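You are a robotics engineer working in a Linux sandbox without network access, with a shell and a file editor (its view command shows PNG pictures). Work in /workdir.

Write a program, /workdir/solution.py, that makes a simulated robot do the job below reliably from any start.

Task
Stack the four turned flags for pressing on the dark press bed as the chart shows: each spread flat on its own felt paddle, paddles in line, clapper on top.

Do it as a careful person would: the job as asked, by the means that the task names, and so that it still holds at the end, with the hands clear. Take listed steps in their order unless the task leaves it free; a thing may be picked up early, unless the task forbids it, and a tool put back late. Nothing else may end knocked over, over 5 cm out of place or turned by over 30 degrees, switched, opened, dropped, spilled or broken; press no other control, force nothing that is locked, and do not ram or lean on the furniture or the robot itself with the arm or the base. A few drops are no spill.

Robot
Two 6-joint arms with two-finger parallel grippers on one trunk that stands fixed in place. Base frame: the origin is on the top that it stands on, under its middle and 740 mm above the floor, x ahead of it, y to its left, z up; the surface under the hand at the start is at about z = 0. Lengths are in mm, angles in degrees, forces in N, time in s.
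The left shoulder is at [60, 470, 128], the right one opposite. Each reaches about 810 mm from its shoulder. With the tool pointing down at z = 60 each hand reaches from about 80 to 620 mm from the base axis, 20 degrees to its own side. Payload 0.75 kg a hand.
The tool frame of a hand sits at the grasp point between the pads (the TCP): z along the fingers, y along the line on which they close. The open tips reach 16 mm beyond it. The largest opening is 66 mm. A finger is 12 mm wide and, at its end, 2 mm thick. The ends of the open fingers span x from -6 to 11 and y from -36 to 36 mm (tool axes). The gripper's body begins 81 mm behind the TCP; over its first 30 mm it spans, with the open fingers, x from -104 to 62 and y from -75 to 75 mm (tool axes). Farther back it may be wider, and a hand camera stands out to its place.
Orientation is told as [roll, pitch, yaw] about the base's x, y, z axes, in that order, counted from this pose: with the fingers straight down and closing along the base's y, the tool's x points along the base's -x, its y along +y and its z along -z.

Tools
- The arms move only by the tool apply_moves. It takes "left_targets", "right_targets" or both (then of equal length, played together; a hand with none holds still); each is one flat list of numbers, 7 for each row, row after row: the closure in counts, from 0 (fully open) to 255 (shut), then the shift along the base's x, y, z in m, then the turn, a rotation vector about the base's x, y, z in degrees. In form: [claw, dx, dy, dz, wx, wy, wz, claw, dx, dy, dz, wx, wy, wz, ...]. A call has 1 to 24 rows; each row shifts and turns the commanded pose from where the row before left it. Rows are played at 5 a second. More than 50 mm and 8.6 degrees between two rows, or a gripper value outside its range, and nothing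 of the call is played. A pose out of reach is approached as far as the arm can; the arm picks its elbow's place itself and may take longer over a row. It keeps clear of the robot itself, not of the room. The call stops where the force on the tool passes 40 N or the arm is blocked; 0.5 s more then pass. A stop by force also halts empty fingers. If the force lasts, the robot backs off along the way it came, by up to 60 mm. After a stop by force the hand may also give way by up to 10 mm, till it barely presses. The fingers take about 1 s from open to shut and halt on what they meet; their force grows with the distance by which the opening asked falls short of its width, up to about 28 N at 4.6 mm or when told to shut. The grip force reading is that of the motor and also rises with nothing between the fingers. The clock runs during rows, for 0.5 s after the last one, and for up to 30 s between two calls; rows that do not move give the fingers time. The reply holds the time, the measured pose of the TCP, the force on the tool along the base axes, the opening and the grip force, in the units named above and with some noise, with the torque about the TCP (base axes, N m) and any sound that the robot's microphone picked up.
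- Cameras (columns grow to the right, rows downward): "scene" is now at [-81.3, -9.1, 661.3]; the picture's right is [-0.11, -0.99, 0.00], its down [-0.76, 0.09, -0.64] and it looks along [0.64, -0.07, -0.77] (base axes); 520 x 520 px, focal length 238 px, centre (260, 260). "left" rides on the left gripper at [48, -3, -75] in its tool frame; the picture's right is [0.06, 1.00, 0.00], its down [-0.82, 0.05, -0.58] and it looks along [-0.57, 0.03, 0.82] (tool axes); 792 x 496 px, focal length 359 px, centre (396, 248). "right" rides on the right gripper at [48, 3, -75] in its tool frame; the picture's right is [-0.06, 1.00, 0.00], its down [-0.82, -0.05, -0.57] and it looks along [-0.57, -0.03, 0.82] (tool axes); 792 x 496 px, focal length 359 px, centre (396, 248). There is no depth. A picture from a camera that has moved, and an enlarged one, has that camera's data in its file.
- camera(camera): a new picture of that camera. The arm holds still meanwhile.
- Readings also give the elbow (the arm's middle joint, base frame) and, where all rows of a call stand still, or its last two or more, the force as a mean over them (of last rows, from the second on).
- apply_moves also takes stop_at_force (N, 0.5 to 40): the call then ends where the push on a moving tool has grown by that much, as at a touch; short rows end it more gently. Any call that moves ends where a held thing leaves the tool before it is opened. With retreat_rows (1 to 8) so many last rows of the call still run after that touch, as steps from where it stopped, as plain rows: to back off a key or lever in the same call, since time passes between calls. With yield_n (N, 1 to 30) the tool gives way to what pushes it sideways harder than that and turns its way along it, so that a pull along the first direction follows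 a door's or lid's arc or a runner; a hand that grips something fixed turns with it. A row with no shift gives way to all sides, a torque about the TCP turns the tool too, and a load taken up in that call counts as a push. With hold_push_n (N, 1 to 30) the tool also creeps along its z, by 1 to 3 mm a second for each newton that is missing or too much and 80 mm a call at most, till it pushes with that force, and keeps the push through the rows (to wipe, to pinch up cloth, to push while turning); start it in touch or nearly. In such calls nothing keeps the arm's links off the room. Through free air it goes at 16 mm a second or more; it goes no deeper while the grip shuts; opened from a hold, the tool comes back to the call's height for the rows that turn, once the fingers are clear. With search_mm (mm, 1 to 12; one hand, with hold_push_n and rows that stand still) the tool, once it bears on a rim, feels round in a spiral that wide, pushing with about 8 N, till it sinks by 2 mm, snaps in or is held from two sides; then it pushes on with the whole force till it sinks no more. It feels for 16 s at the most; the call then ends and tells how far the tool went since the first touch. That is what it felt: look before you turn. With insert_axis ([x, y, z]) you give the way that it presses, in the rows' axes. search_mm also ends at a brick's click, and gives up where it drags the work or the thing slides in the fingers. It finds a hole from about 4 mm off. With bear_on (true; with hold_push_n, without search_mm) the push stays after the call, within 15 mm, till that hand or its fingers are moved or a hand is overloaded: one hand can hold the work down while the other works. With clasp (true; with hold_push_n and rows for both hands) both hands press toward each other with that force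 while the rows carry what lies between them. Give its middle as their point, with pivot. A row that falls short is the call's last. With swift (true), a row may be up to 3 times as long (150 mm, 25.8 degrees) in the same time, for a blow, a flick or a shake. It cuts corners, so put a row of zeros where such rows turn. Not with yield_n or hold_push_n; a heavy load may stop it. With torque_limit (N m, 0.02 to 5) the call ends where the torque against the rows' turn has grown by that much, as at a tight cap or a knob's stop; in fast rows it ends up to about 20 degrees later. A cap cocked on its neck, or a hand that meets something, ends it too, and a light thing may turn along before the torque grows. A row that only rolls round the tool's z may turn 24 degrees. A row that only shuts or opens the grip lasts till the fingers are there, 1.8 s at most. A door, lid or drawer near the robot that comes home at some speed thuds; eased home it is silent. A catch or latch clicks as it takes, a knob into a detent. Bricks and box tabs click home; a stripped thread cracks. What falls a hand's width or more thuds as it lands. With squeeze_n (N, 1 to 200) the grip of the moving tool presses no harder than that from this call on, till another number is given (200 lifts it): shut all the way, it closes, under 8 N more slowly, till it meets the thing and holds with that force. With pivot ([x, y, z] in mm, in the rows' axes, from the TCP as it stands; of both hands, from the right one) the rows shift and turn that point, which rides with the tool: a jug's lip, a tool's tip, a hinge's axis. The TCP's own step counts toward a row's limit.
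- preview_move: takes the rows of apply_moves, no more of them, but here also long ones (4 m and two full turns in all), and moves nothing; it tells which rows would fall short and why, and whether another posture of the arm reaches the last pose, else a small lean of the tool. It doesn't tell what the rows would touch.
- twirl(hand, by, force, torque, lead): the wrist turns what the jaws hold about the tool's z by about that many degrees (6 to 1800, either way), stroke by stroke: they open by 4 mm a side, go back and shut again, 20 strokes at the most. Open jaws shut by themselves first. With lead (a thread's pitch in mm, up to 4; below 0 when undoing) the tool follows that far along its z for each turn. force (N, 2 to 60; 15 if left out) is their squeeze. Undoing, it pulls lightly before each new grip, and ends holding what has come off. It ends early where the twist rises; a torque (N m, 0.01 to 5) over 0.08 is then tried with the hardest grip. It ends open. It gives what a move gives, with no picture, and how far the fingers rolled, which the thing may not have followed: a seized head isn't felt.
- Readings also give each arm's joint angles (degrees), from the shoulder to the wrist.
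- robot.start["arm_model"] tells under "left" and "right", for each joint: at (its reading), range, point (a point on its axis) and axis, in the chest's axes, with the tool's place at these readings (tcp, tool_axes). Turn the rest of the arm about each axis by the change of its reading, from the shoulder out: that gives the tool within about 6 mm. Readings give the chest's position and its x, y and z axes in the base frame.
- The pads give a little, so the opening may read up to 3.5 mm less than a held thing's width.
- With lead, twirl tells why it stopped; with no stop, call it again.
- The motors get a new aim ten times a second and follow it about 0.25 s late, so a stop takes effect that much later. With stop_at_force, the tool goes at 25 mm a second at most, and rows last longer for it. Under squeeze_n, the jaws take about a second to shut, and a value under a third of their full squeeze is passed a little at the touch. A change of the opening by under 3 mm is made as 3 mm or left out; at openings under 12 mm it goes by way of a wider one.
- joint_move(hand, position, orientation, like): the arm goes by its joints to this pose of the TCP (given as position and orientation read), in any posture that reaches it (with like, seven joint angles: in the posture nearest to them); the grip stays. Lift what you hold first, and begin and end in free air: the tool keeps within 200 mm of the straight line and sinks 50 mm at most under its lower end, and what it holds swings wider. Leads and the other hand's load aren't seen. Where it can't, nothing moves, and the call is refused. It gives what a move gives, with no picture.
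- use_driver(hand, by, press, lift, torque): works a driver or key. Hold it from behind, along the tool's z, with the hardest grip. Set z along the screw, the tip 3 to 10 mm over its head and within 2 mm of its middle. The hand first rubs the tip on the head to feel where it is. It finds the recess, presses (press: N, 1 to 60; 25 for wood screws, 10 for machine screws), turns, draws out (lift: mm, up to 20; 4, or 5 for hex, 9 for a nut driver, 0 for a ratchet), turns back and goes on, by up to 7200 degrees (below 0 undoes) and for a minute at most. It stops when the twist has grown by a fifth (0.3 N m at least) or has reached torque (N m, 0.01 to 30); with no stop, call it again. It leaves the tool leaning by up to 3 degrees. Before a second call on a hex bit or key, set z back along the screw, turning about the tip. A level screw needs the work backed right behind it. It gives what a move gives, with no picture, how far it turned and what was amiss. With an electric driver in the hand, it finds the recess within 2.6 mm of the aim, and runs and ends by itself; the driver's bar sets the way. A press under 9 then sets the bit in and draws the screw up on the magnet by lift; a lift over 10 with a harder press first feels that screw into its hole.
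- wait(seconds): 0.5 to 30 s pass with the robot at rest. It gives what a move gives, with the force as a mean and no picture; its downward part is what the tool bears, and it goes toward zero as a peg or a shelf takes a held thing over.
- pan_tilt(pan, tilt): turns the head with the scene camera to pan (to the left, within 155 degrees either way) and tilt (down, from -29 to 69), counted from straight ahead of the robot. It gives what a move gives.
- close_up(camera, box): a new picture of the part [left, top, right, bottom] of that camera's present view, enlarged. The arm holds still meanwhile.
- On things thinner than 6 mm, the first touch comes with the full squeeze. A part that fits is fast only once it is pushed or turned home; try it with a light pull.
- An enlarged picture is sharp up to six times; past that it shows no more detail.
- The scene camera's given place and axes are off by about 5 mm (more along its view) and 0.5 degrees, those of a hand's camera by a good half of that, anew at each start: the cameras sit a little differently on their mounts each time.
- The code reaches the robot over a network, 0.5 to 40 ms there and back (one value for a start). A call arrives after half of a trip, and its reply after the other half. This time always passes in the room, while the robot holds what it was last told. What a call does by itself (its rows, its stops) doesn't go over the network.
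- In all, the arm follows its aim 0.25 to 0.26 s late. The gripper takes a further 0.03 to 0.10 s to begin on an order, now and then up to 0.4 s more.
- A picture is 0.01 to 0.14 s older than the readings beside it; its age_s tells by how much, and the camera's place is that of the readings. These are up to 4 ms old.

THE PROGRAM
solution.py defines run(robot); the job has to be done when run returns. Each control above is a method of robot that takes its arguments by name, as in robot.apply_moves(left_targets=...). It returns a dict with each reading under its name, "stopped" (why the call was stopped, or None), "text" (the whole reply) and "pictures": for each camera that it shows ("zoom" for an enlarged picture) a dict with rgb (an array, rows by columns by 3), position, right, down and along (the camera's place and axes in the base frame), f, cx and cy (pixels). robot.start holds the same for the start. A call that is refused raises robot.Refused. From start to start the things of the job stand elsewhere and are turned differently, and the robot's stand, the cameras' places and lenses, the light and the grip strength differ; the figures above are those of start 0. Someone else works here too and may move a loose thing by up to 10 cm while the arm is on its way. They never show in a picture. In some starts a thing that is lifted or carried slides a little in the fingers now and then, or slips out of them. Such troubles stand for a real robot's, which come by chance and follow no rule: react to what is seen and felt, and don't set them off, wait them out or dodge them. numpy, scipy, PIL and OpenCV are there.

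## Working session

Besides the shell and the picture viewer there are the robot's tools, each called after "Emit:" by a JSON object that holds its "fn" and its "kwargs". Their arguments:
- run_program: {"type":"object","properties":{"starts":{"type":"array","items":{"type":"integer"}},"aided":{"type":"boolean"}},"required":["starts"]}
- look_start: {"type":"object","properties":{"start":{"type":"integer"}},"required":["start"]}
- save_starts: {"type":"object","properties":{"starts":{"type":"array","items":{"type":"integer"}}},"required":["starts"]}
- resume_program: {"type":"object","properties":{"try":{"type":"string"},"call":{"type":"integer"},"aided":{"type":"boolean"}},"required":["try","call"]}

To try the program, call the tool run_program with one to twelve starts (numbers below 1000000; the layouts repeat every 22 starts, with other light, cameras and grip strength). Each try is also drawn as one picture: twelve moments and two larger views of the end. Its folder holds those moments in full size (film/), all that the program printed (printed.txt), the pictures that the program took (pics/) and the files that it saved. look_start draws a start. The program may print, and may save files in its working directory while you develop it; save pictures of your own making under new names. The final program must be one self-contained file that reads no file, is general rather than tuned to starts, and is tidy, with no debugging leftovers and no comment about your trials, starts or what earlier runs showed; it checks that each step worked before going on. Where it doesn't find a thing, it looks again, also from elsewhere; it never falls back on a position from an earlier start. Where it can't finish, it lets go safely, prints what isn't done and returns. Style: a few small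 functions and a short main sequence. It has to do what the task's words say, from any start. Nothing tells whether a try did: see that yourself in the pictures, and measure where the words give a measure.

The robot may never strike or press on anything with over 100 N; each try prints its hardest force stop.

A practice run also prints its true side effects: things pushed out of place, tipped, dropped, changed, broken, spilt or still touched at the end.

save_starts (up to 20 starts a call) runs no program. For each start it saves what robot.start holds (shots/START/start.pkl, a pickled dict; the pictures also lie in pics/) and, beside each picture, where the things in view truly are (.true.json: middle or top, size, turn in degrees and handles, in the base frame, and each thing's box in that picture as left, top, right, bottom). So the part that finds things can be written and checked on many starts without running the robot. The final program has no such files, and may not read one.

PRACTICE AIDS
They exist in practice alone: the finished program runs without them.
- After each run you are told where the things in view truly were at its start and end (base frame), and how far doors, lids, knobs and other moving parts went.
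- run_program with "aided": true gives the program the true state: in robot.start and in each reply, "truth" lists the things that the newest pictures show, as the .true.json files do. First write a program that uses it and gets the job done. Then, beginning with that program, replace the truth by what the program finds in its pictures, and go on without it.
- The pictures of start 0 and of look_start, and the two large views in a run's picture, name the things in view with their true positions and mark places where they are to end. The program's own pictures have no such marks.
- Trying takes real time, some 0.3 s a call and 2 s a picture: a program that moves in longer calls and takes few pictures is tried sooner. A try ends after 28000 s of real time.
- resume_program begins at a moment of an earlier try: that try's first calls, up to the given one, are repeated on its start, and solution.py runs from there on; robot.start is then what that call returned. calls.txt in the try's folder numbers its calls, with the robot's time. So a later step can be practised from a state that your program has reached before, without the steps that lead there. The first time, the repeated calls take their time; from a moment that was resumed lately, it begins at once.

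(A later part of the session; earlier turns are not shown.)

```bash
cd /workdir && cat src/d_cell.py
```

```text
# ---------------------------------------------------------------- knowing where things are

WORK_AREA = (90, 550, -640, 600)    # least and greatest x, least and greatest y
SCENE_DOUBT = spread(4, 4, 6, 0.5, 0.5, 0.3)
IN_HAND = spread(1, 0.4, 0.8, 0.3, 2, 0.4)
HOVER = 75
# Where to begin a fit of the hand's pose: added doubt, and errors of the three wrist joints.
WRIST_GUESSES = [(0, 0, 0, 0), (0.25, 0, 0, 0),
                 *sorted(product([0.5], (0, -3, 3, -6, 6), (0, -2, 2), (0, -3, 3)), key=norm)]
# Poses that are easily mistaken for each other.
OTHER_CORNER = pose(33.3, 38, yaw=111) @ pose(-33.3, 38)
ALIKE = {"paddle": [pose(), pose(yaw=180)], "clapper": [pose(), pose(yaw=90)], "bed": [pose()],
         "board": [pose(y=y) for y in range(-16, 17, 8)],
         **dict.fromkeys(CHART_ORDER, [pose(), OTHER_CORNER, inv(OTHER_CORNER)])}
# A flag's print: its two hues and its brightness against the table's, and the spread of its brightness.
PRINTS = dict(deer=(-0.1, -0.11, -0.18, 0.41), holly=(0.72, 1.5, -0.37, 0.08),
              star=(-0.27, -0.17, 0.13, 0.05), forest=(-0.27, -0.31, -0.38, 0.65))
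# Hand poses from which to look for what the scene camera doesn't show.
LOOKOUTS = [("right", pose(370, -500, 130, 90)), ("right", pose(260, -500, 130, 90)), ("right", pose(200, -330, 220)),
            ("right", pose(200, -60, 220)), ("left", pose(200, 170, 220)), ("left", pose(300, 400, 220))]


def has_print(view, flag, things):
    """Whether the view shows this flag's own print inside its outline."""
    inner = apply(flag.pose, np.vstack([flag.shape.rim * part for part in (0.3, 0.5, 0.6, 0.7, 0.8, 0.85)]))
    outer = apply(flag.pose, np.vstack([points + 4 * normal for points, normal in flag.shape.lines]))
    inner, outer = (points[view.shows(points + (0, 0, 1), things)] for points in (inner, outer))
    if min(len(inner), len(outer)) < 6:
        return False
    table = np.median(sample(view.colours, view.project(outer)) - ground(things, outer, flag.place[2] - 7)[1], 0)
    colours = sample(view.colours, view.project(inner)) - table
    seen = (*np.median(colours, 0), np.ptp(np.percentile(colours[:, 2], (20, 90))))
    unlike = {name: norm(np.subtract(expected, seen)) for name, expected in PRINTS.items()}
    return min(unlike, key=unlike.get) == flag.kind and unlike[flag.kind] < (0.8 if flag.kind == "holly" else 0.27)


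def laid_length(view, flag, paddle):
    """How far from base to tip the flag covers the felt of the paddle."""
    points = grid(raised(paddle.pose, 11.5), 63, 40, 1)
    colours, shown = sample(view.colours, view.project(points)), view.shows(points, [])
    x, y, _ = np.moveaxis(apply(inv(flag.pose), points), -1, 0)
    felt = np.median(colours[shown & (abs(y) > 0.38 * x + 32)], 0)
    labels = patches(shown & (norm(colours - felt, axis=2) > 0.15))
    return np.ptp(x[labels == np.bincount(labels[labels > 0], minlength=1).argmax()])


def levelled(thing, things, eye, limit):
    """The thing's pose, laid flat on what is below it if it is well supported and tilts less than the limit."""
    heights = ground(things, apply(thing.pose, [*product((-8, 8), (-8, 8), [0])]), thing.place[2] - 3)[0]
    supported = np.ptp(heights) <= 1 and abs(thing.place[2] - heights[0]) <= 10
    if not thing.shape.boxes or not supported or tilt(thing.pose) > limit:
        return thing.pose
    ray = thing.place - eye
    return pose(*thing.place + ray * (heights[0] - thing.place[2]) / ray[2], heading(thing.pose))


def plausible(view, thing, things, height):
    """Whether enough of the thing's outline is seen, in its own colours and on some support."""
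    least = 200 if thing.kind == "board" else 20 if thing.shape.give == 1 else 36
    if thing.matched < max(least, {"board": 0.4, "clapper": 0.6}.get(thing.kind, 0.65) * thing.shown):
        return False
    if thing.kind in PRINTS:
        return abs(ground(things, thing.place, height - 7)[0] - height) < 4 and has_print(view, thing, things)
    return -15 < ground(things, thing.place)[0] - height < 8


def find(view, things, kind, height, area=WORK_AREA, count=1, camera_doubt=STEADY, shape=None, apart=45):
    """Up to `count` things of a kind that the view shows in the area at about this height, apart from known ones."""
    found, carrier = [], view.carrier
    for start in candidates(view, things, shape or SHAPES[kind], height, area, count + 2):
        tries = [Thing(kind, start @ other, shape) for other in ALIKE[kind]]
        for thing in tries:
            thing.pose = fit(view, things + found + [thing], {thing: own_slack(thing)}, camera_doubt)[2][thing]
            view.carrier = carrier
        thing = max(tries, key=lambda one: 3 * one.matched - one.shown)
        taken = any(norm(other.place - thing.place) < apart for other in things + found if other.kind == kind)
        if not taken and plausible(view, thing, things, height):
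            thing.pose = levelled(thing, things, view.eye, 6)
            found.append(thing)
    return sorted(found, key=weakness)[:count]


def weakness(thing):
    return thing.shown - 2 * thing.matched


def around(place, radius):
    return place[0] - radius, place[0] + radius, place[1] - radius, place[1] + radius


def own_slack(thing):
    """The doubt about a thing that is looked for; only the bed and the paddles show their tilt well."""
    return FREE if thing.kind in ("bed", "paddle") else FLAT


def usual_slack(thing):
    return KNOWN if tilt(thing.pose) < 0.8 else FREE / 4


class Cell:
    """The robot, and what it knows of the things in front of it."""

    def __init__(self, robot):
        self.robot, self.right, self.left = robot, Arm(robot, "right"), Arm(robot, "left")
        self.board = self.bed = self.scene_camera = self.tiles = self.last_view = None
        self.stack = []    # what has been put on the bed for good, lowest first
        self.loose = []
        self.pinched, self.bed_pushed, self.put_aside = set(), 0, 0

    @property
    def things(self):
        return [thing for thing in (self.board, self.bed) if thing] + self.stack + self.loose

    def besides(self, thing):
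        return [other for other in self.things if other is not thing]

    @property
    def top(self):
        """The uppermost rigid part of the stack."""
        return [thing for thing in (self.bed, *self.stack) if thing.shape.boxes][-1]

    @property
    def heap(self):
        """The rigid things that lie loose on the stack."""
        return [thing for thing in self.loose if thing.shape.boxes and thing.place[2] > self.top.place[2] + 6
                and self.top.distance(thing.place)[0] < 30]

    def riders(self, thing):
        """The flags that lie on a paddle."""
        return [flag for flag in self.things if flag.kind in PRINTS and thing.kind == "paddle"
                and (abs(apply(inv(thing.pose), flag.place) - (0, 0, 12)) < (67, 50, 7)).all()]

    def put(self, thing, origin, goal):
        """Note that a thing has been moved, with any flag on it."""
        thing.pose = origin
        riders = self.riders(thing)
        for flag in riders:
            on_felt = inv(origin) @ flag.pose
            flag.pose = goal @ pose(*on_felt[:2, 3], 10.7, heading(on_felt))
        thing.pose = goal
        self.loose += [one for one in self.stack if one in (thing, *riders)]
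        self.stack = [one for one in self.stack if one not in self.loose]

    def juts_out(self):
        """Whether the last picture shows felt or light wood beside the stack, where the bed should be bare."""
        if len(self.stack) < 3:
            return False
        view, points = self.last_view, grid(raised(self.bed.pose, 24), 86, 86, 2)
        shown = view.shows(points, [Thing(thing.kind, thing.pose, ROOMY_PADDLE) if thing.kind == "paddle" else thing
                                    for thing in self.besides(self.bed)])
        if not shown.any():
            return False
        colours = sample(view.colours, view.project(points))
        colours = colours - np.median(colours[shown], 0) + COLOURS["bed"]
        unlike = [norm(colours - COLOURS[name], axis=2) for name in ("bed", "felt", "wood")]
        return np.count_nonzero(patches(shown & (np.argmin(unlike, 0) > 0))) > 90

    def overview(self):
        """The work area as the scene camera sees it past the parked arms, joined from three enlarged pictures."""
        self.park(self.left)
        self.park(self.right)
        if self.tiles is None:
            self.robot.pan_tilt(pan=0, tilt=58)
            picture = self.robot.camera(camera="scene")["pictures"]["scene"]
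            self.scene_camera = camera_pose(picture)
            pixels = View(picture, self.scene_camera, np.eye(4)).project([*product((140, 530), (-610, 590), [0])])
            size = int(max(np.ptp(pixels, axis=0) / (3, 1))) + 1
            left, top = ((pixels.min(0) + pixels.max(0)) / 2 - (1.5 * size, size / 2)).astype(int).tolist()
            self.tiles = [[left + k * size, top, left + (k + 1) * size, top + size] for k in range(3)]
        tiles = [self.robot.close_up(camera="scene", box=box)["pictures"]["zoom"] for box in self.tiles]
        rgb = tiles[0]["rgb"] * 1.0
        for tile in tiles[1:]:
            rgb = np.hstack([rgb, tile["rgb"] * np.median((rgb[:, -1] + 1) / (tile["rgb"][:, 0] + 1.0), 0)])
        self.last_view = View({**tiles[0], "rgb": rgb}, self.scene_camera, np.eye(4))
        return self.last_view

    def survey(self):
        """Find everything anew with the scene camera."""
        view, first = self.overview(), self.board is None
        self.loose = [thing for thing in self.heap if self.in_place(view, thing)]
        if first or not self.in_place(view, self.board, 4):
            self.find_board(view, SCENE_DOUBT if first else STEADY)
        self.find_bed(view)
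        stack, heap, upset = list(self.stack), list(self.loose), self.juts_out()
        while self.stack and not (self.in_place(view, self.stack[-1]) and self.in_place(view, self.top)):
            gone = self.stack.pop()
            area = around(gone.place, 160)
            self.loose += find(view, self.things, gone.kind, gone.place[2], area, shape=gone.shape, apart=20)
        self.find_all(view)
        if self.stack != stack and self.missing("paddle") and not upset:    # a poor view doesn't disprove the stack
            self.stack, self.loose = stack, heap
            self.find_all(view)
        if first:
            slacks = {thing: usual_slack(thing) / 4 + spread(7, 7, 0, 0, 0, 1) for thing in self.things}
            self.adopt(fit(view, self.things, slacks, SCENE_DOUBT)[2])
            self.scene_camera = view.carrier

    def find_board(self, view, camera_doubt):
        """Find the board, and by its known size correct the scene camera's given pose."""
        for board in find(view, [], "board", 0, camera_doubt=camera_doubt):
            board.pose = fit(view, [board], {board: spread(15, 15, 0.1, 0.03, 0.03, 4)}, camera_doubt)[2][board]
            self.board = board
        if self.board is None:
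            raise Trouble("the board is not to be seen")

    def in_place(self, view, thing, within=12):
        seen = fit(view, self.things, {thing: FLAT})[2][thing]
        return (thing.shown < 12 or thing.confirmed and norm(between(thing.pose, seen)) < within
                or self.lies_creased(view, thing))

    def lies_creased(self, view, thing):
        """Whether a pinched flag, whose outline can't be trusted, shows its print where it is expected."""
        return thing.kind in self.pinched and has_print(view, thing, self.besides(thing))

    def find_bed(self, view):
        """Find the bed, and carry the stack along if the bed has moved."""
        if self.stack and self.in_place(view, self.bed):
            return
        beds = find(view, [self.board] + self.stack, "bed", 12)
        if not beds:
            raise Trouble("the press bed is not to be seen")
        now, self.bed = beds[0].pose, self.bed or beds[0]
        now = now @ pose(yaw=90 * round(wrapped(heading(self.bed.pose) - heading(now)) / 90))
        for thing in self.stack:
            thing.pose = now @ inv(self.bed.pose) @ thing.pose
        self.bed.pose = now

    def missing(self, kind):
        return (4 if kind == "paddle" else 1) - sum(thing.kind == kind for thing in self.things)

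    def find_all(self, view):
        for kind in ("paddle", "clapper", *CHART_ORDER):
            self.find_loose(view, kind)

    def find_loose(self, view, kind, area=WORK_AREA):
        """Find what is missing of a kind: on the board, on the table, or on top of something else."""
        bases = [thing for thing in dict.fromkeys((self.top, self.bed, *self.loose)) if thing.kind in ("bed", "paddle")]
        if kind == "clapper":    # its outline would also fit the bare bed, or a paddle on the board
            bases = [thing for thing in bases if thing.place[2] > 30]
        levels = [(12, area), (0, area)] + [
            (base.place[2] + base.shape.boxes[0][3] - 2 * (kind in PRINTS), around(base.place, 130)) for base in bases]
        shape, count, found = CREASED[kind] if kind in self.pinched else None, self.missing(kind), []
        for height, where in levels:
            if sum(thing.matched > 0.75 * thing.shown for thing in found) < count:
                found += find(view, self.things + found, kind, height, where, count, shape=shape)
        self.loose += sorted(found, key=weakness)[:count]

    def seek(self, kind):
        """The loose things of a kind; the hands look for them if none is known."""
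        for side, lookout in (*LOOKOUTS, (None, None)):
            if known := [thing for thing in self.loose if thing.kind == kind]:
                return known
            if side:
                self.travel(arm := getattr(self, side), lookout)
                self.find_loose(self.look(arm), kind, around(apply(lookout, (100, 0, 0)), 220))
        raise Trouble(f"no {kind} is to be seen")

    def adopt(self, poses):
        """Take over fitted poses; what lay flat keeps its height."""
        for thing, seen in poses.items():
            if thing.confirmed:
                thing.pose = seen if tilt(thing.pose) > 0.8 else pose(*seen[:2, 3], thing.place[2], heading(seen))

    def landmarks(self, arm):
        """What a hand can go by: neither its load, nor flags shrunk by a pinch, nor covered paddles."""
        things = self.besides(arm.load)
        covered = [thing for thing in self.stack if ground(things, thing.place)[0] > thing.place[2] + 20]
        return [thing for thing in things if thing.kind not in self.pinched and thing not in covered]

    def align(self, arm, view, slacks, landmarks):
        """Correct the arm's pose by a view; if that fits badly, try with more doubt and with the wrist bent."""
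        error, doubt, shares = arm.error, arm.doubt, {}

        def attempt(more_doubt, *bend):
            arm.error, arm.doubt = error + np.pad(bend, (3, 6)), doubt + more_doubt * arm.first_doubt
            view.carrier = arm.pose
            correction, remaining, poses = fit(view, self.things, slacks, arm.pose_doubt)
            arm.learn(correction, remaining)
            matched, shown = np.sum([(thing.matched, thing.shown) for thing in landmarks], 0)
            return matched / max(shown, 80) if any(bend) else (matched + 18) / (shown + 18), poses

        for guess in WRIST_GUESSES:
            shares[guess], poses = attempt(*guess)
            if shares[guess] > (0.8 if any(guess[1:]) or not error.any() else 0.48):
                return poses
        share, poses = attempt(*max(shares, key=shares.get))
        if share < 0.55:
            arm.error, arm.doubt = error, doubt
            raise Trouble(f"the {arm.side} hand's picture doesn't show things where they were")
        return poses

    def look(self, arm, target=None):
        """Take a picture with the hand; correct by it the poses of the arm and of the things near it."""
        view = self.last_view = arm.view()
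        if arm.load:
            self.see_load(arm, view)
        slacks = {thing: FLAT if thing is self.top else usual_slack(thing) for thing in self.landmarks(arm)}
        others = [thing for thing in slacks if thing is not target]
        if target in slacks:
            slacks[target] = own_slack(target)
        poses = self.align(arm, view, slacks, others)
        self.adopt({thing: poses[thing] for thing in others[1:] if norm(thing.place - arm.pose[:3, 3]) < 220})
        if target and target not in slacks:
            poses = fit(view, self.things, {target: FLAT})[2]
        if target and target.confirmed and target.shape.boxes:
            target.pose = poses[target]
        elif target:
            self.adopt({target: poses[target]})
        return view

    def see_load(self, arm, view):
        """Measure by its felt how a paddle sits between the pads, which let it slide and swing but not twist."""
        load, axes = arm.load, arm.pose[:3, :3]
        load.pose = arm.pose @ inv(arm.grip)
        if load.kind != "paddle":
            return
        felt = Thing("felt", arm.pose @ inv(arm.first_grip))
        lever = felt.place - apply(arm.pose, (0, 0, -16))
        effect = np.block([[axes, np.radians(np.cross(axes.T, lever)).T], [0 * axes, axes]])
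        for scale in (1, 12):
            seen = fit(view, [felt], {felt: scale * effect @ IN_HAND @ effect.T})[2][felt]
            load.matched, load.shown = felt.matched, felt.shown
            if felt.matched >= 0.55 * felt.shown:
                load.pose, arm.grip = seen, inv(seen) @ arm.pose
                return
        raise Trouble("the paddle has slipped in the fingers")

    def locate(self, arm, thing):
        """Bring a thing's pose up to date with the hand's camera; returns how far it changed."""
        before, others = thing.pose, self.besides(thing)
        view = self.look(arm, thing)
        doubtful = not thing.confirmed or thing.kind in PRINTS and thing.matched < 0.8 * thing.shown
        if doubtful and not self.lies_creased(view, thing):
            found = find(view, others, thing.kind, thing.place[2], around(thing.place, 125), shape=thing.shape)
            if found and (not thing.confirmed or found[0].matched > thing.matched + 5):
                thing.pose = found[0].pose
            elif not thing.confirmed:
                raise Trouble(f"the {thing.kind} is not where it was")
        thing.pose = levelled(thing, others, view.eye, 2.5)
        return norm(between(before, thing.pose))

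    def height_along(self, start, end, width, but=None):
        """The highest thing within some width of a straight way."""
        return ground(self.besides(but), np.linspace(start[:3, 3], end[:3, 3], 30), margin=width)[0].max()

    def travel(self, arm, hand):
        """Take the empty hand to a pose, over whatever stands on the way and with the other arm clear."""
        if hand[1, 3] * arm.pivots[1, 1] < 400 * 470:
            self.park(self.left if arm is self.right else self.right)
        here = arm.pose
        if norm(between(here, hand)[[0, 1, 5]]) > 20:
            safe = self.height_along(here, hand, 70) + 45
            for end in (here, hand):
                if end[2, 3] < safe - 5:
                    arm.move(arm.reachable(raised(end, safe - end[2, 3])))
        if arm.line(arm.joints, hand) is None:
            arm.move(pose(360, (here[1, 3] + hand[1, 3]) / 2, 200))
        arm.move(hand)

    def park(self, arm):
        rest = pose(340, np.sign(arm.pivots[1, 1]) * 450, 290)
        if norm(between(arm.pose, rest)) > 40:
            self.travel(arm, rest)

    def approach(self, arm, thing, grip):
        """Bring the open hand close over a grip on the thing; False if the thing turns out to have moved."""
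        for height, allowed in ((HOVER, 20), (25, 8)):
            self.travel(arm, thing.pose @ grip @ pose(z=height))
            arm.fingers(WIDEST)
            if self.locate(arm, thing) > allowed:
                return False
        return True
```

```bash
cd /workdir && cat src/b_vision.py; cat dev/hook.py; cat tmp/pics.py; cat tmp/ed.py
```

```text
# ---------------------------------------------------------------- the things

# Colours as (log red/blue, log red/green, log brightness), counted from the table top's.
COLOUR_GAIN = np.array([1.0, 1.5, 0.45])
COLOURS = {name: COLOUR_GAIN * value for name, value in dict(
    table=(0, 0, 0), board=(-0.6, -0.26, -0.04), bed=(0.04, 0.12, -0.4), wood=(0, 0, 0.15),
    felt=(-0.42, -0.15, -0.25), clapper=(0.23, 0.12, -0.3), deer=(-0.07, -0.07, -0.47),
    holly=(0.75, 1, -0.84), star=(-0.27, -0.11, 0.23), forest=(-0.25, -0.19, -0.85)).items()}


class Shape:
    """Outline and bulk of one kind of thing, in a frame at the middle of its underside.

    edges: (start, end, height seen from outside, from inside, colour inside, outside or None)
    boxes: (least x, greatest x, half width, height, colour on top)
    give: how far the true edges may be from these
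    """

    def __init__(self, edges, boxes, yaws, give=1):
        self.edges, self.boxes, self.yaws, self.give = edges, boxes, yaws, give
        self.lines = []
        for start, end, *_ in edges:
            along = np.subtract(end, start)
            points = np.linspace(start, end, int(norm(along) / 4) + 1)
            self.lines.append((np.c_[points, np.zeros(len(points))],
                               np.array([along[1], -along[0], 0]) / norm(along)))
        self.rim = np.vstack([points for points, _ in self.lines])


def sides(back, front, half, trim, which, *looks):
    """Edges of a rectangle, short of its corners: front, left, back, right."""
    ends = {"f": ((front, trim - half), (front, half - trim)), "l": ((front - trim, half), (back + trim, half)),
            "b": ((back, half - trim), (back, trim - half)), "r": ((back + trim, -half), (front - trim, -half))}
    return [(*ends[side], *looks) for side in which]


def flag_shape(colour, crease=0):
    """A pennant, shortened by what the crease of a pinch takes up."""
    side = np.array([[-62, 1.8], [-5, 23.4], [25, 34.8], [30, 36.7]]) + np.outer((1, 1, -1, -1), (crease / 2, 0))
    side, base = side if crease else side[[0, 3]], 33.3 - crease / 2
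    ends = [((base, -34), (base, 34)), *zip(side[1:], side), *zip(side * (1, -1), side[1:] * (1, -1))]
    return Shape([(*pair, 1, 1, colour, None) for pair in ends], [], range(0, 360, 5), 1 + crease / 4)


FELT_EDGES = (sides(-66, 66, 42.2, 5, "lr", 13, 10.7, "felt", "wood")
              + sides(-66, 66, 42.2, 5, "bf", 10.7, 9, "felt", "wood"))
SHAPES = {
    "board": Shape(sides(-160, 160, 380, 5, "flbr", 12, 12, "board", None),
                   [(-160, 160, 380, 12, "board")], range(-12, 13)),
    "bed": Shape(sides(-93.5, 93.5, 93.5, 8, "flbr", 3.5, 22.5, "bed", None),
                 [(-95, 95, 95, 24, "bed")], range(-45, 45, 3)),
    "felt": Shape(FELT_EDGES[:3], [], []),
    "paddle": Shape(FELT_EDGES + sides(-67.5, 67.5, 49.7, 8, "lr", 0.5, 13, "wood", None)
                    + sides(-103.5, -67.5, 15, 5, "lbr", 0, 10, "wood", None),
                    [(-67.5, 67.5, 50, 13, "felt"), (-103.5, -67.5, 15, 10, "wood")], range(0, 360, 5)),
    "clapper": Shape(sides(-51, 51, 46, 8, "flbr", 2, 27, "clapper", None),
                     [(-52, 52, 47, 30, "clapper"), (-42, 42, 13, 56, "clapper")], range(0, 180, 5)),
    **{name: flag_shape(name) for name in CHART_ORDER}}
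CREASED = {name: flag_shape(name, 11) for name in CHART_ORDER}    # flags that have been pinched
ROOMY_PADDLE = Shape(FELT_EDGES, [(-77, 77, 59, 13, "felt"), (-113, -67, 24, 13, "wood")], [])

KNOWN = spread(1.5, 1.5, 0.5, 0.3, 0.3, 0.8)
FLAT = spread(5, 5, 0.5, 0.3, 0.3, 4)
FREE = spread(5, 5, 3, 4, 4, 4)
STEADY = spread(*[0.1] * 6)


class Thing:
    def __init__(self, kind, where, shape=None):
        self.kind, self.shape, self.pose = kind, shape or SHAPES[kind], where
        self.matched = self.shown = 0

    @property
    def place(self):
        return self.pose[:3, 3]

    @property
    def rim(self):
        return apply(self.pose, self.shape.rim)

    @property
    def confirmed(self):
        """Whether the last picture showed its outline where it was expected."""
        return self.matched >= max(10, 0.55 * self.shown)

    def distance(self, points):
        """How far outside its footprint the points lie, for each of its boxes."""
        x, y, _ = np.moveaxis(apply(inv(self.pose), points), -1, 0)
        return [np.maximum(np.maximum(back - x, x - front), abs(y) - half)
                for back, front, half, *_ in self.shape.boxes]

    def hides(self, eye, points):
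        eye, points = apply(inv(self.pose), eye), apply(inv(self.pose), points)
        hidden, ray = np.zeros(points.shape[:-1], bool), points - eye + 1e-6
        short = 1 - 6 / norm(ray, axis=-1)
        for back, front, half, height, _ in self.shape.boxes:
            one = (np.array([back - 1, -half - 1, 1]) - eye) / ray
            other = (np.array([front + 1, half + 1, height]) - eye) / ray
            hidden |= np.minimum(one, other).max(-1) < np.minimum(np.maximum(one, other).min(-1), short)
        return hidden


def ground(things, points, below=np.inf, margin=0):
    """Height and colour of the top surface at the points, of things that stand below a height."""
    height = np.zeros(np.shape(points)[:-1])
    colour = np.zeros(np.shape(points))
    for thing in things:
        if thing.place[2] < below:
            for box, distance in zip(thing.shape.boxes, thing.distance(points)):
                over = (distance < margin) & (thing.place[2] + box[3] > height)
                height = np.where(over, thing.place[2] + box[3], height)
                colour = np.where(over[..., None], COLOURS[box[4]], colour)
    return height, colour


# ---------------------------------------------------------------- pictures

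class View:
    """A picture, taken by a camera that is mounted on some carrier."""

    def __init__(self, picture, carrier, mount):
        self.carrier, self.mount = carrier, mount
        self.focus, self.centre = picture["f"], np.array([picture["cx"], picture["cy"]]) - 0.5
        logs = np.log(cv2.GaussianBlur(picture["rgb"].astype(np.float32), (0, 0), 1) + 12)
        red, green, blue = np.moveaxis(logs, -1, 0)
        self.colours = (np.dstack([red - blue, red - green, logs.mean(2)]) * COLOUR_GAIN).astype(np.float32)
        self.clear = np.pad(np.ones(np.subtract(red.shape, 6), np.float32), 3)

    @property
    def camera(self):
        return self.carrier @ self.mount

    @property
    def eye(self):
        return self.camera[:3, 3]

    def project(self, points):
        local = apply(inv(self.camera), points)
        return self.centre + self.focus * local[..., :2] / np.maximum(local[..., 2:], 1)

    def mask(self, points):
        outline = cv2.convexHull(self.project(points).astype(np.int32))
        cv2.fillConvexPoly(self.clear, outline, 0)
        cv2.polylines(self.clear, [outline], True, 0, 6)

    def shows(self, points, things):
        shown = sample(cv2.erode(self.clear, np.ones((7, 7))), self.project(points)) > 0.99
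        for thing in things:
            shown &= ~thing.hides(self.eye, points)
        return shown


def grid(where, half_length, half_width, pitch):
    """Points that cover a rectangle in the plane of a pose."""
    x, y = np.meshgrid(np.arange(-half_length, half_length + 1, pitch), np.arange(-half_width, half_width + 1, pitch))
    return apply(where, np.dstack([x, y, 0 * x]))


def patches(marked):
    """The marked cells of a grid without specks, numbered by the patch that they belong to."""
    return cv2.connectedComponents(cv2.morphologyEx(np.uint8(marked), cv2.MORPH_OPEN, np.ones((3, 3))))[1]


def camera_pose(picture):
    axes = np.c_[picture["right"], picture["down"], picture["along"]]
    left, _, right = np.linalg.svd(axes)
    return frame(picture["position"], left @ right)


def sample(image, pixels):
    grid = np.atleast_2d(pixels[..., 0]).astype(np.float32), np.atleast_2d(pixels[..., 1]).astype(np.float32)
    return cv2.remap(image, *grid, cv2.INTER_LINEAR).reshape(pixels.shape[:-1] + image.shape[2:])


def unit(vectors):
    return vectors / (norm(vectors, axis=-1, keepdims=True) + 1e-9)


def backdrop(view, things, points, level):
    """The colours seen past the points, of what lies no higher than a level."""
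    height, rays = np.full(len(points), level), points - view.eye
    for _ in range(3):
        spots = view.eye + rays * ((height - view.eye[2]) / np.minimum(rays[:, 2], -1))[:, None]
        top, colours = ground(things, spots, level - 7)
        height = np.minimum(top, height)
    return colours


def outline(view, thing, things):
    """Points of a thing's edges that the view shows: places, outward normals, colour steps."""
    parts = []
    for (points, normal), (_, _, low, high, inside, outside) in zip(thing.shape.lines, thing.shape.edges):
        points, normal = apply(thing.pose, points), thing.pose[:3, :3] @ normal
        points = points + thing.pose[:3, 2] * (low if (view.eye - points[0]) @ normal > 0 else high)
        beyond = COLOURS[outside] if outside else backdrop(view, things, points + 2 * normal, thing.place[2])
        parts.append(np.c_[points, np.broadcast_to(normal, points.shape),
                           np.broadcast_to(COLOURS[inside] - beyond, points.shape)])
    parts = np.vstack(parts)
    return parts[view.shows(parts[:, :3], [other for other in things if other is not thing])]


def edge_offsets(view, pixels, across, steps, reach):
    """How many pixels along `across` each expected colour step is found; nan if it is not."""
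    span = np.arange(-int(reach.max()) - 3, int(reach.max()) + 4)
    lines = pixels[:, None] + span[:, None] * across[:, None]
    level = np.einsum("ijk,ik->ij", sample(view.colours, lines), unit(steps))
    level[sample(view.clear, lines) < 0.99] = np.nan
    drop = (level[:, :-4] + level[:, 1:-3] - level[:, 3:-1] - level[:, 4:]) / 2
    before, peak, after, span = drop[:, :-2], drop[:, 1:-1], drop[:, 2:], span[3:-3]
    plain = 0.35 * norm(steps, axis=1, keepdims=True).clip(0.2)
    found = (peak > 0.3 * plain) & (peak >= before) & (peak > after) & (abs(span) <= reach[:, None])
    merit = np.where(found, np.minimum(peak / plain, 1 + peak / plain / 10) * (1.5 - abs(span) / reach[:, None] / 2), 0)
    best = np.arange(len(pixels)), merit.argmax(1)
    shift = 0.5 * (before - after)[best] / np.minimum((before - 2 * peak + after)[best], -1e-6)
    return np.where(found[best], span[best[1]] + shift, np.nan)


def fit(view, things, slack, camera_doubt=STEADY):
    """Fit the view's carrier and the things in `slack` to the edges in the picture.

    Returns the carrier's correction, what doubt remains about it, and the things' fitted poses.
    """
    doubt = block_diag(camera_doubt, *slack.values())
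    prior, change = inv(doubt), np.zeros(len(doubt))
    carrier, copies = view.carrier, {thing: Thing(thing.kind, thing.pose, thing.shape) for thing in slack}
    scene = [copies.get(thing, thing) for thing in things]
    certainty = prior
    for width in (2.5, 2, 1.3, 0.8, 0.4, 0.2, 0.1):
        outlines = [outline(view, copy, scene) for copy in copies.values()]
        owner = np.repeat(np.arange(len(outlines)), [len(part) for part in outlines])
        points, normals, steps = np.hsplit(np.vstack(outlines), 3)
        if not len(points):
            owner = close = np.zeros(0, int)
            break
        pixels = view.project(points)
        slope = np.stack([view.project(points + step) - pixels for step in np.eye(3)], -1)
        along = np.einsum("ijk,ik->ij", slope, np.cross(normals, (0, 0, 1)))
        across = unit(along[:, ::-1] * (1, -1))
        across *= np.sign(np.einsum("ijk,ik,ij->i", slope, normals, across))[:, None]
        pull = np.einsum("ij,ijk->ik", across, slope)
        rows = np.zeros((len(points), len(slack) + 1, 6))
        middles = np.array([copy.place for copy in copies.values()])[owner]
        rows[:, 0] = -np.c_[pull, np.radians(np.cross(points - view.carrier[:3, 3], pull))]
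        rows[np.arange(len(points)), owner + 1] = np.c_[pull, np.radians(np.cross(points - middles, pull))]
        rows = rows.reshape(len(points), -1)
        give = np.array([thing.shape.give for thing in slack])[owner] * norm(pull, axis=1)
        reach = np.maximum(width * np.sqrt((rows @ doubt * rows).sum(1)), give - 1).clip(3, 60)
        offsets = edge_offsets(view, pixels, across, steps, reach)
        found, offsets, step = ~np.isnan(offsets), np.nan_to_num(offsets), np.zeros(len(doubt))
        for _ in range(4):
            weights = 0.25 * found / (1 + (4 * (offsets - rows @ step) / reach) ** 2)
            certainty = rows.T * weights @ rows + prior
            step = np.linalg.solve(certainty, rows.T @ (weights * offsets) - prior @ change)
        close = found & (abs(offsets - rows @ step) < give.clip(1.3))
        change += step
        view.carrier = nudged(carrier, change[:6])
        for (thing, copy), twist in zip(copies.items(), change[6:].reshape(-1, 6)):
            copy.pose = nudged(thing.pose, twist)
    for index, thing in enumerate(slack):
        thing.matched, thing.shown = close[owner == index].sum(), (owner == index).sum()
    return change[:6], inv(certainty)[:6, :6], {thing: copy.pose for thing, copy in copies.items()}


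def candidates(view, things, shape, height, area, count):
    """The poses in an area at which a shape's outline fits the view best."""
    pitch = 2.5
    pad = int(abs(shape.rim).max() * 1.5 / pitch)
    xs, ys = np.arange(*area[:2], pitch), np.arange(*area[2:], pitch)
    floor = np.dstack([*np.meshgrid(xs, ys, indexing="ij"), np.full((len(xs), len(ys)), height)])
    beneath, toward = ground(things, floor, height - 7)[1], (view.eye - floor).astype(np.float32)

    def slopes(level, inside, outside):
        points = floor + (0, 0, level)
        colours = cv2.GaussianBlur(sample(view.colours, view.project(points)), (0, 0), 0.9)
        step = unit(COLOURS[inside] - (COLOURS[outside] if outside else beneath))
        slope = np.array([(part * step).sum(-1) for part in np.gradient(-colours, axis=(0, 1))])
        shown = cv2.erode(view.shows(points, things).astype(np.float32), np.ones((3, 3)))
        return np.float32([*slope / np.sqrt((slope ** 2).sum(0) + 0.025 ** 2), shown])

    layers = {key: slopes(*key) for key in {(level, *edge[4:]) for edge in shape.edges for level in edge[2:4]}}
    best, best_yaw = np.zeros((2, *floor.shape[:2]), np.float32)
    for yaw in shape.yaws:
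        score, turned = np.zeros_like(best), pose(yaw=yaw)
        for (points, normal), (_, _, low, high, *colours) in zip(shape.lines, shape.edges):
            normal = np.float32(apply(turned, normal))
            x, y, shown = np.where(toward @ normal > 0, layers[low, *colours], layers[high, *colours])
            merit = np.pad(shown * ((x * normal[0] + y * normal[1]).clip(0) ** 3 - 0.3), pad)
            for i, j in np.round(apply(turned, points[::2])[:, :2] / pitch).astype(int) + pad:
                score += merit[i:i + len(xs), j:j + len(ys)]
        best_yaw[score > best] = yaw
        best = np.maximum(best, score)
    poses = []
    for _ in range(count):
        i, j = np.unravel_index(best.argmax(), best.shape)
        if best[i, j] > 2:
            poses.append(pose(xs[i], ys[j], height, best_yaw[i, j]))
        cv2.circle(best, (int(j), int(i)), 16, 0, -1)
    return poses




import pickle
np.set_printoptions(precision=1,suppress=True,linewidth=200)
SYM=dict(bed=90,clapper=180,board=180)
def true_things(r):
    T=[]
    for t in r.get('truth',[]):
        c=np.array(t['centre'],float); nm=t['name']
        if 'paddle' in nm: o=Thing('paddle',pose(c[0],c[1],c[2]-7,t['yaw']+90)@pose(18))
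        elif 'bed' in nm: o=Thing('bed',pose(c[0],c[1],c[2]-12,t['yaw']))
        elif 'board' in nm: o=Thing('board',pose(c[0],c[1],0,t['yaw']+90))
        elif 'clapper' in nm: o=Thing('clapper',pose(c[0],c[1],c[2]-28,t['yaw']+90))
        elif 'flag' in nm:
            C=np.array(t['own_corners'][:3]); m=C.mean(0); d=m-C[2]; o=Thing(nm.split()[1],pose(m[0],m[1],m[2]-1,np.degrees(np.arctan2(d[1],d[0]))))
        else: continue
        o.raw=t; T.append(o)
    return T
class Log:
    def __init__(s,robot): s.r=robot; s.start=robot.start; s.Refused=robot.Refused; s.log=[('start',{},robot.start)]; s.last=robot.start; s.f=open('dev.txt','w'); s.T=true_things(robot.start); s.looks=[]
    def __getattr__(s,n):
        def f(**k):
            r=getattr(s.r,n)(**k); s.log.append((n,k,r)); s.last=r if 'time_s' in r else s.last
            if r.get('pictures'): s.T=true_things(r)
            if r.get('stopped') or r.get('sound'): s.say('!!',r.get('stopped'),r.get('sound'))
            return r
        return f
    def say(s,*a): print(len(s.log)-1,'t%.0f'%s.last['time_s'],*a,file=s.f,flush=True)
    def save(s): pickle.dump(s.log,open('log.pkl','wb')); pickle.dump(s.looks,open('looks.pkl','wb'))
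def brief(p): return '(%.0f %.0f %.0f|%.0f t%.1f)'%(*p[:3,3],heading(p),tilt(p))
def versus(rb,t):
    O=[o for o in rb.T if o.kind==t.kind]
    if not O: return ''
    o=min(O,key=lambda o:norm(o.place-t.place)); e=t.place-o.place
    return 'err[%.0f %.0f %.0f|%.0f] T%s %s'%(*e,wrapped(heading(t.pose)-heading(o.pose),SYM.get(t.kind,360)),o.raw.get('tilt',''),o.raw.get('lies_open',''))
def wrap(owner,name,after=None,before=None):
    old=owner[name] if isinstance(owner,dict) else getattr(owner,name)
    def new(*a,**k):
        c=before(*a,**k) if before else None
        try: r=old(*a,**k)
        except Trouble as e: LOG.say('  xx',name,e); raise
        if after: after(c,r,*a,**k)
        return r
    owner.__setitem__(name,new) if isinstance(owner,dict) else setattr(owner,name,new)
def keep(c,arm,view,target):
    LOG.looks.append(dict(call=len(LOG.log)-1,side=arm.side,carrier=view.carrier,mount=view.mount,gap=arm.gap,target=c.things.index(target) if target in c.things else None,things=[(t.kind,t.pose,t.matched,t.shown) for t in c.things]))
def looked(p,v,c,arm,target=None):
    target=target or arm.load; keep(c,arm,v,target); O=c.besides(target)
    LOG.say('  look',arm.side[0],between(p,arm.pose),'%d/%d'%(sum(t.matched for t in O),sum(t.shown for t in O)),*([target.kind,'%d/%d'%(target.matched,target.shown),brief(target.pose),versus(LOG,target)] if target else []))
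wrap(Cell,'look',looked,lambda c,arm,target=None:arm.pose)
wrap(Cell,'survey',lambda p,r,c:LOG.say('survey stack',len(c.stack),*[t.kind[:3]+brief(t.pose) for t in c.things]))
wrap(Arm,'move',lambda n,r,a,h,*x,**k:LOG.say('    move',a.side[0],brief(h),'n%d'%(len(LOG.log)-n),between(a.pose,h),'F',np.array(LOG.last[a.side+'_contact_force']).round()),lambda *a,**k:len(LOG.log))
wrap(Arm,'press',lambda n,r,a,*x,**k:LOG.say('    press',brief(a.pose),'gap',a.gap,'F',LOG.last[a.side+'_contact_force']))
wrap(Arm,'follow',lambda n,r,a,h,st,*x,**k:LOG.say('      step',brief(h),between(a.pose,h)[:3],'Fz',a.support) if st==4 else 0)
G=globals()
for nm in ('move_rigid','move_flag','slide'):
    wrap(G,nm,None,lambda c,arm,t,g,goal,nm=nm:LOG.say(nm,arm.side,t.kind,brief(t.pose),'grip',brief(g),'to',brief(goal() if callable(goal) else goal)))
wrap(G,'take_hold',lambda p,r,arm,*a:LOG.say('  hold gap',arm.gap))
wrap(G,'check_load',lambda p,r,c,arm:LOG.say('  grip change',between(p,arm.grip),'gap',arm.gap),lambda c,arm:arm.grip)
wrap(G,'add_layer',lambda p,r,c,kind:LOG.say('DONE',kind,len(c.stack)))
wrap(G,'pat_down',None,lambda c,a,t:LOG.say('pat_down'))
wrap(G,'inspect',None,lambda c,t:LOG.say('inspect',t.kind))
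wrap(G,'shift_bed',lambda p,r,c:LOG.say('shift_bed',c.bed_pushed,brief(c.bed.pose)) if c.bed_pushed else 0)
wrap(G,'misfit',lambda p,r,c,t:LOG.say('  seated',r.max()<1,between(np.eye(4),inv(seat(c,t.kind))@t.pose)) if norm(t.place-c.top.place)<80 else 0)
def flagtruth(name):
    O=[t for t in LOG.T if t.kind==name]; P=[t for t in LOG.T if t.kind=='paddle']
    if not O or not P: return '?'
    o=O[0]; P=min(P,key=lambda t:norm(t.place-o.place+(0,0,13)))
    return '%s %s'%(apply(inv(P.pose),o.raw['own_corners'][:3]).round().astype(int).tolist(),o.raw['lies_open'])
wrap(Cell,'locate',lambda p,r,c,arm,t:LOG.say('  RES',t.kind,flagtruth(t.kind),'%d/%d'%(t.matched,t.shown)) if t.kind in PRINTS and t.place[2]>30 else 0)
wrap(G,'smooth',None,lambda c,t:LOG.say('smooth',t.kind))
wrap(G,'clear_away',None,lambda c,t:LOG.say('clear_away',t.kind))
wrap(G,'laid_length',lambda p,r,v,f,pad:LOG.say('  length',f.kind,'%.0f'%r))
TRIES=9
_run=run
def run(robot):
    global LOG
    LOG=Log(robot)
    try: _run(LOG)
    except BaseException:
        import traceback; LOG.say(traceback.format_exc()); print('CRASH')
    finally:
        LOG.camera(camera='scene'); P=sorted([t for t in LOG.T if t.kind in('paddle','clapper')],key=lambda t:t.place[2])
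        LOG.say('END',*['%s%s'%(t.kind[0],between(np.eye(4),inv(P[0].pose)@t.pose)[[0,1,2,5]].round().astype(int)) for t in P[1:]],*[n+flagtruth(n) for n in CHART_ORDER]); LOG.save()
# raw pictures of any run: pics.py run cols scale call...
import sys,glob,cv2,numpy as np
run,cols,sc=sys.argv[1],int(sys.argv[2]),float(sys.argv[3]); ims=[]
for c in sys.argv[4:]:
    im=cv2.imread(glob.glob(f'/workdir/runs/{run}/pics/{int(c):03d}_*.png')[0]); im=cv2.resize(im,(int(792*sc),int(496*sc)),interpolation=cv2.INTER_AREA); cv2.putText(im,c,(5,20),0,.7,(0,255,255),2); ims.append(im)
ims+=[ims[0]*0]*(-len(ims)%cols)
cv2.imwrite('/workdir/tmp/a.png',np.vstack([np.hstack(ims[i:i+cols]) for i in range(0,len(ims),cols)]))
def sub(p,*pairs):
    p='/workdir/src/'+p; s=open(p).read()
    for a,b in pairs:
        assert s.count(a)==1,(p,a,s.count(a))
        s=s.replace(a,b)
    open(p,'w').write(s)
def cut(p,start,end,new):
    p='/workdir/src/'+p; s=open(p).read(); a=s.index(start); b=s.index(end,a) if end else len(s)
    open(p,'w').write(s[:a]+new+s[b:])
```

```bash
cd /workdir && ls runs | tail -16; cat runs/054_start8152/printed.txt; sed -n 180,285p runs/054_start8152/calls.txt | cut -c1-150 | grep -n camera
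```

```text
053_start70
053_start73
054_start1003
054_start20
054_start2017
054_start21
054_start3041
054_start4066
054_start5088
054_start6105
054_start7130
054_start8152
055_start1003
055_start5088
055_start6105
055_start8152
Looking again: the paddle is not where it was
The star flag doesn't come to lie quite flat.
The stack is complete.
5:184 243.9 s camera
7:186 245.1 s camera
9:188 246.3 s camera
19:198 256.3 s camera
21:200 257.5 s camera
23:202 258.8 s camera
33:212 268.4 s camera
35:214 269.5 s camera
37:216 270.8 s camera
46:225 282.4 s camera
48:227 283.9 s camera
54:233 291.7 s camera
56:235 292.9 s camera
58:237 294.2 s camera
68:247 304.0 s camera
71:250 311.3 s camera
73:252 312.5 s camera
78:257 317.2 s camera
80:259 321.7 s camera
82:261 323.7 s camera
91:270 331.6 s camera
98:277 340.8 s camera
100:279 342.0 s camera
105:284 347.4 s camera
```

```bash
cd /workdir && ls runs/054_start8152/pics | tr '\n' ' ' | cut -c1-2000; python3 tmp/pics.py 054_start8152 3 0.66 189 199 213 226 234 248 251 260 271 278 280 285
```

```text
000_left.json 000_left.png 000_right.json 000_right.png 000_scene.json 000_scene.png 006_scene.json 006_scene.png 007_zoom.json 007_zoom.png 008_zoom.json 008_zoom.png 009_zoom.json 009_zoom.png 012_right.json 012_right.png 014_right.json 014_right.png 020_right.json 020_right.png 022_right.json 022_right.png 025_right.json 025_right.png 037_right.json 037_right.png 040_right.json 040_right.png 042_right.json 042_right.png 054_right.json 054_right.png 057_right.json 057_right.png 064_right.json 064_right.png 067_right.json 067_right.png 069_right.json 069_right.png 076_right.json 076_right.png 079_right.json 079_right.png 082_right.json 082_right.png 094_right.json 094_right.png 098_right.json 098_right.png 100_right.json 100_right.png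 113_right.json 113_right.png 115_right.json 115_right.png 122_right.json 122_right.png 126_left.json 126_left.png 128_left.json 128_left.png 134_left.json 134_left.png 136_left.json 136_left.png 138_left.json 138_left.png 149_left.json 149_left.png 152_zoom.json 152_zoom.png 153_zoom.json 153_zoom.png 154_zoom.json 154_zoom.png 156_right.json 156_right.png 158_right.json 158_right.png 164_right.json 164_right.png 166_right.json 166_right.png 169_right.json 169_right.png 180_right.json 180_right.png 184_zoom.json 184_zoom.png 185_zoom.json 185_zoom.png 186_zoom.json 186_zoom.png 189_right.json 189_right.png 192_right.json 192_right.png 194_right.json 194_right.png 204_right.json 204_right.png 206_right.json 206_right.png 213_right.json 213_right.png 215_right.json 215_right.png 217_right.json 217_right.png 228_right.json 228_right.png 230_right.json 230_right.png 232_right.json 232_right.png 243_right.json 243_right.png 245_right.json 245_right.png 247_right.json 247_right.png 256_right.json 256_right.png 259_right.json 259_right.png 265_right.json 265_right.png 267_right.json 267_right.png 269_right.json 269_right.png 280_right.json 280_right.png 283_left.json 283_left.png 285_left.json 285_left.png 291_left.json 291_left.png 293_leftTraceback (most recent call last):
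  File "/workdir/tmp/pics.py", line 5, in <module>
    im=cv2.imread(glob.glob(f'/workdir/runs/{run}/pics/{int(c):03d}_*.png')[0]); im=cv2.resize(im,(int(792*sc),int(496*sc)),interpolation=cv2.INTER_AREA); cv2.putText(im,c,(5,20),0,.7,(0,255,255),2); ims.append(im)
                  ~~~~~~~~~~~~~~~~~~~~~~~~~~~~~~~~~~~~~~~~~~~~~~~~~~~~~~~~~^^^
IndexError: list index out of range
```

View /workdir/tmp/a.png

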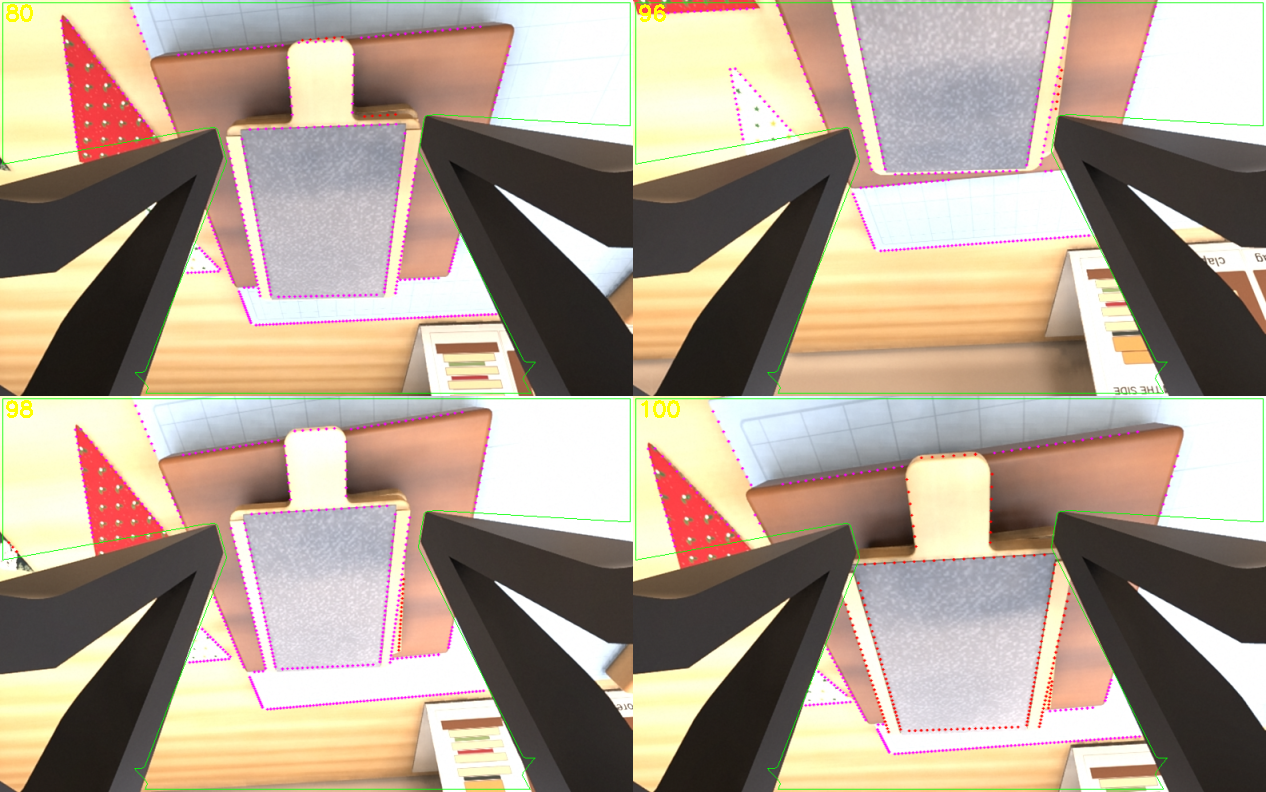

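```bash
cd /workdir && python3 tmp/pics.py 054_start8152 3 0.6 194 204 206 215 217 228 243 245 256 259 269 280
```

```text
(no output)
```

View /workdir/tmp/a.png

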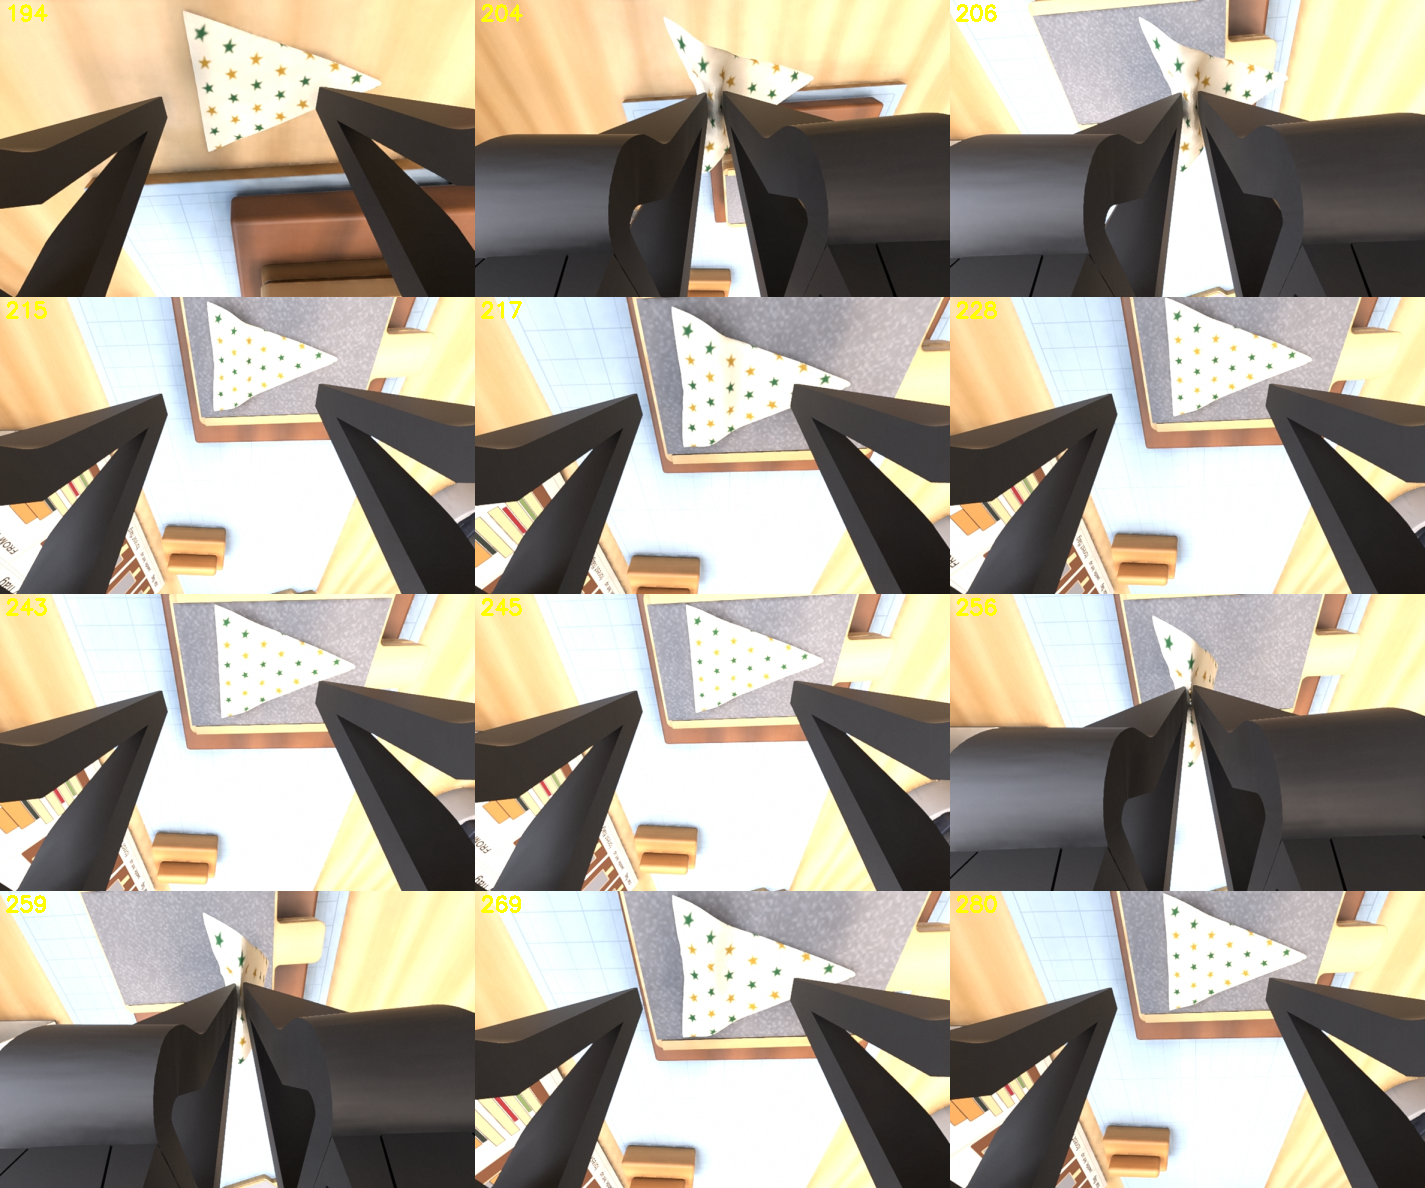

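```bash
cd /workdir && cat runs/054_start6105/printed.txt | uniq -c; ls runs/054_start6105/pics | grep png | awk -F_ '$1>=250 && $1<=420' | tr '\n' ' '
```

```text
      1 Looking again: the forest is not where it was
     14 Looking again: no forest is to be seen
      1 Not stacked: forest, clapper
252_right.png 263_right.png 266_right.png 268_right.png 277_right.png 279_right.png 285_right.png 289_right.png 291_right.png 293_right.png 295_right.png 304_right.png 307_right.png 313_right.png 315_right.png 317_right.png 327_right.png 329_right.png 336_right.png 338_right.png 340_right.png 342_right.png 344_right.png 353_right.png 356_right.png 362_right.png 364_right.png 366_right.png 377_right.png 379_right.png 385_right.png 387_right.png 391_zoom.png 392_zoom.png 393_zoom.png 395_right.png 397_right.png 399_right.png 402_right.png 405_left.png 407_left.png 409_zoom.png 410_zoom.png 411_zoom.png 414_right.png 416_right.png 418_right.png 420_right.png 
```

```bash
cd /workdir && python3 tmp/pics.py 054_start6105 4 0.5 268 277 279 285 293 295 304 307 313 317 327 329 336 344 353 356 362 366 377 385
```

```text
(no output)
```

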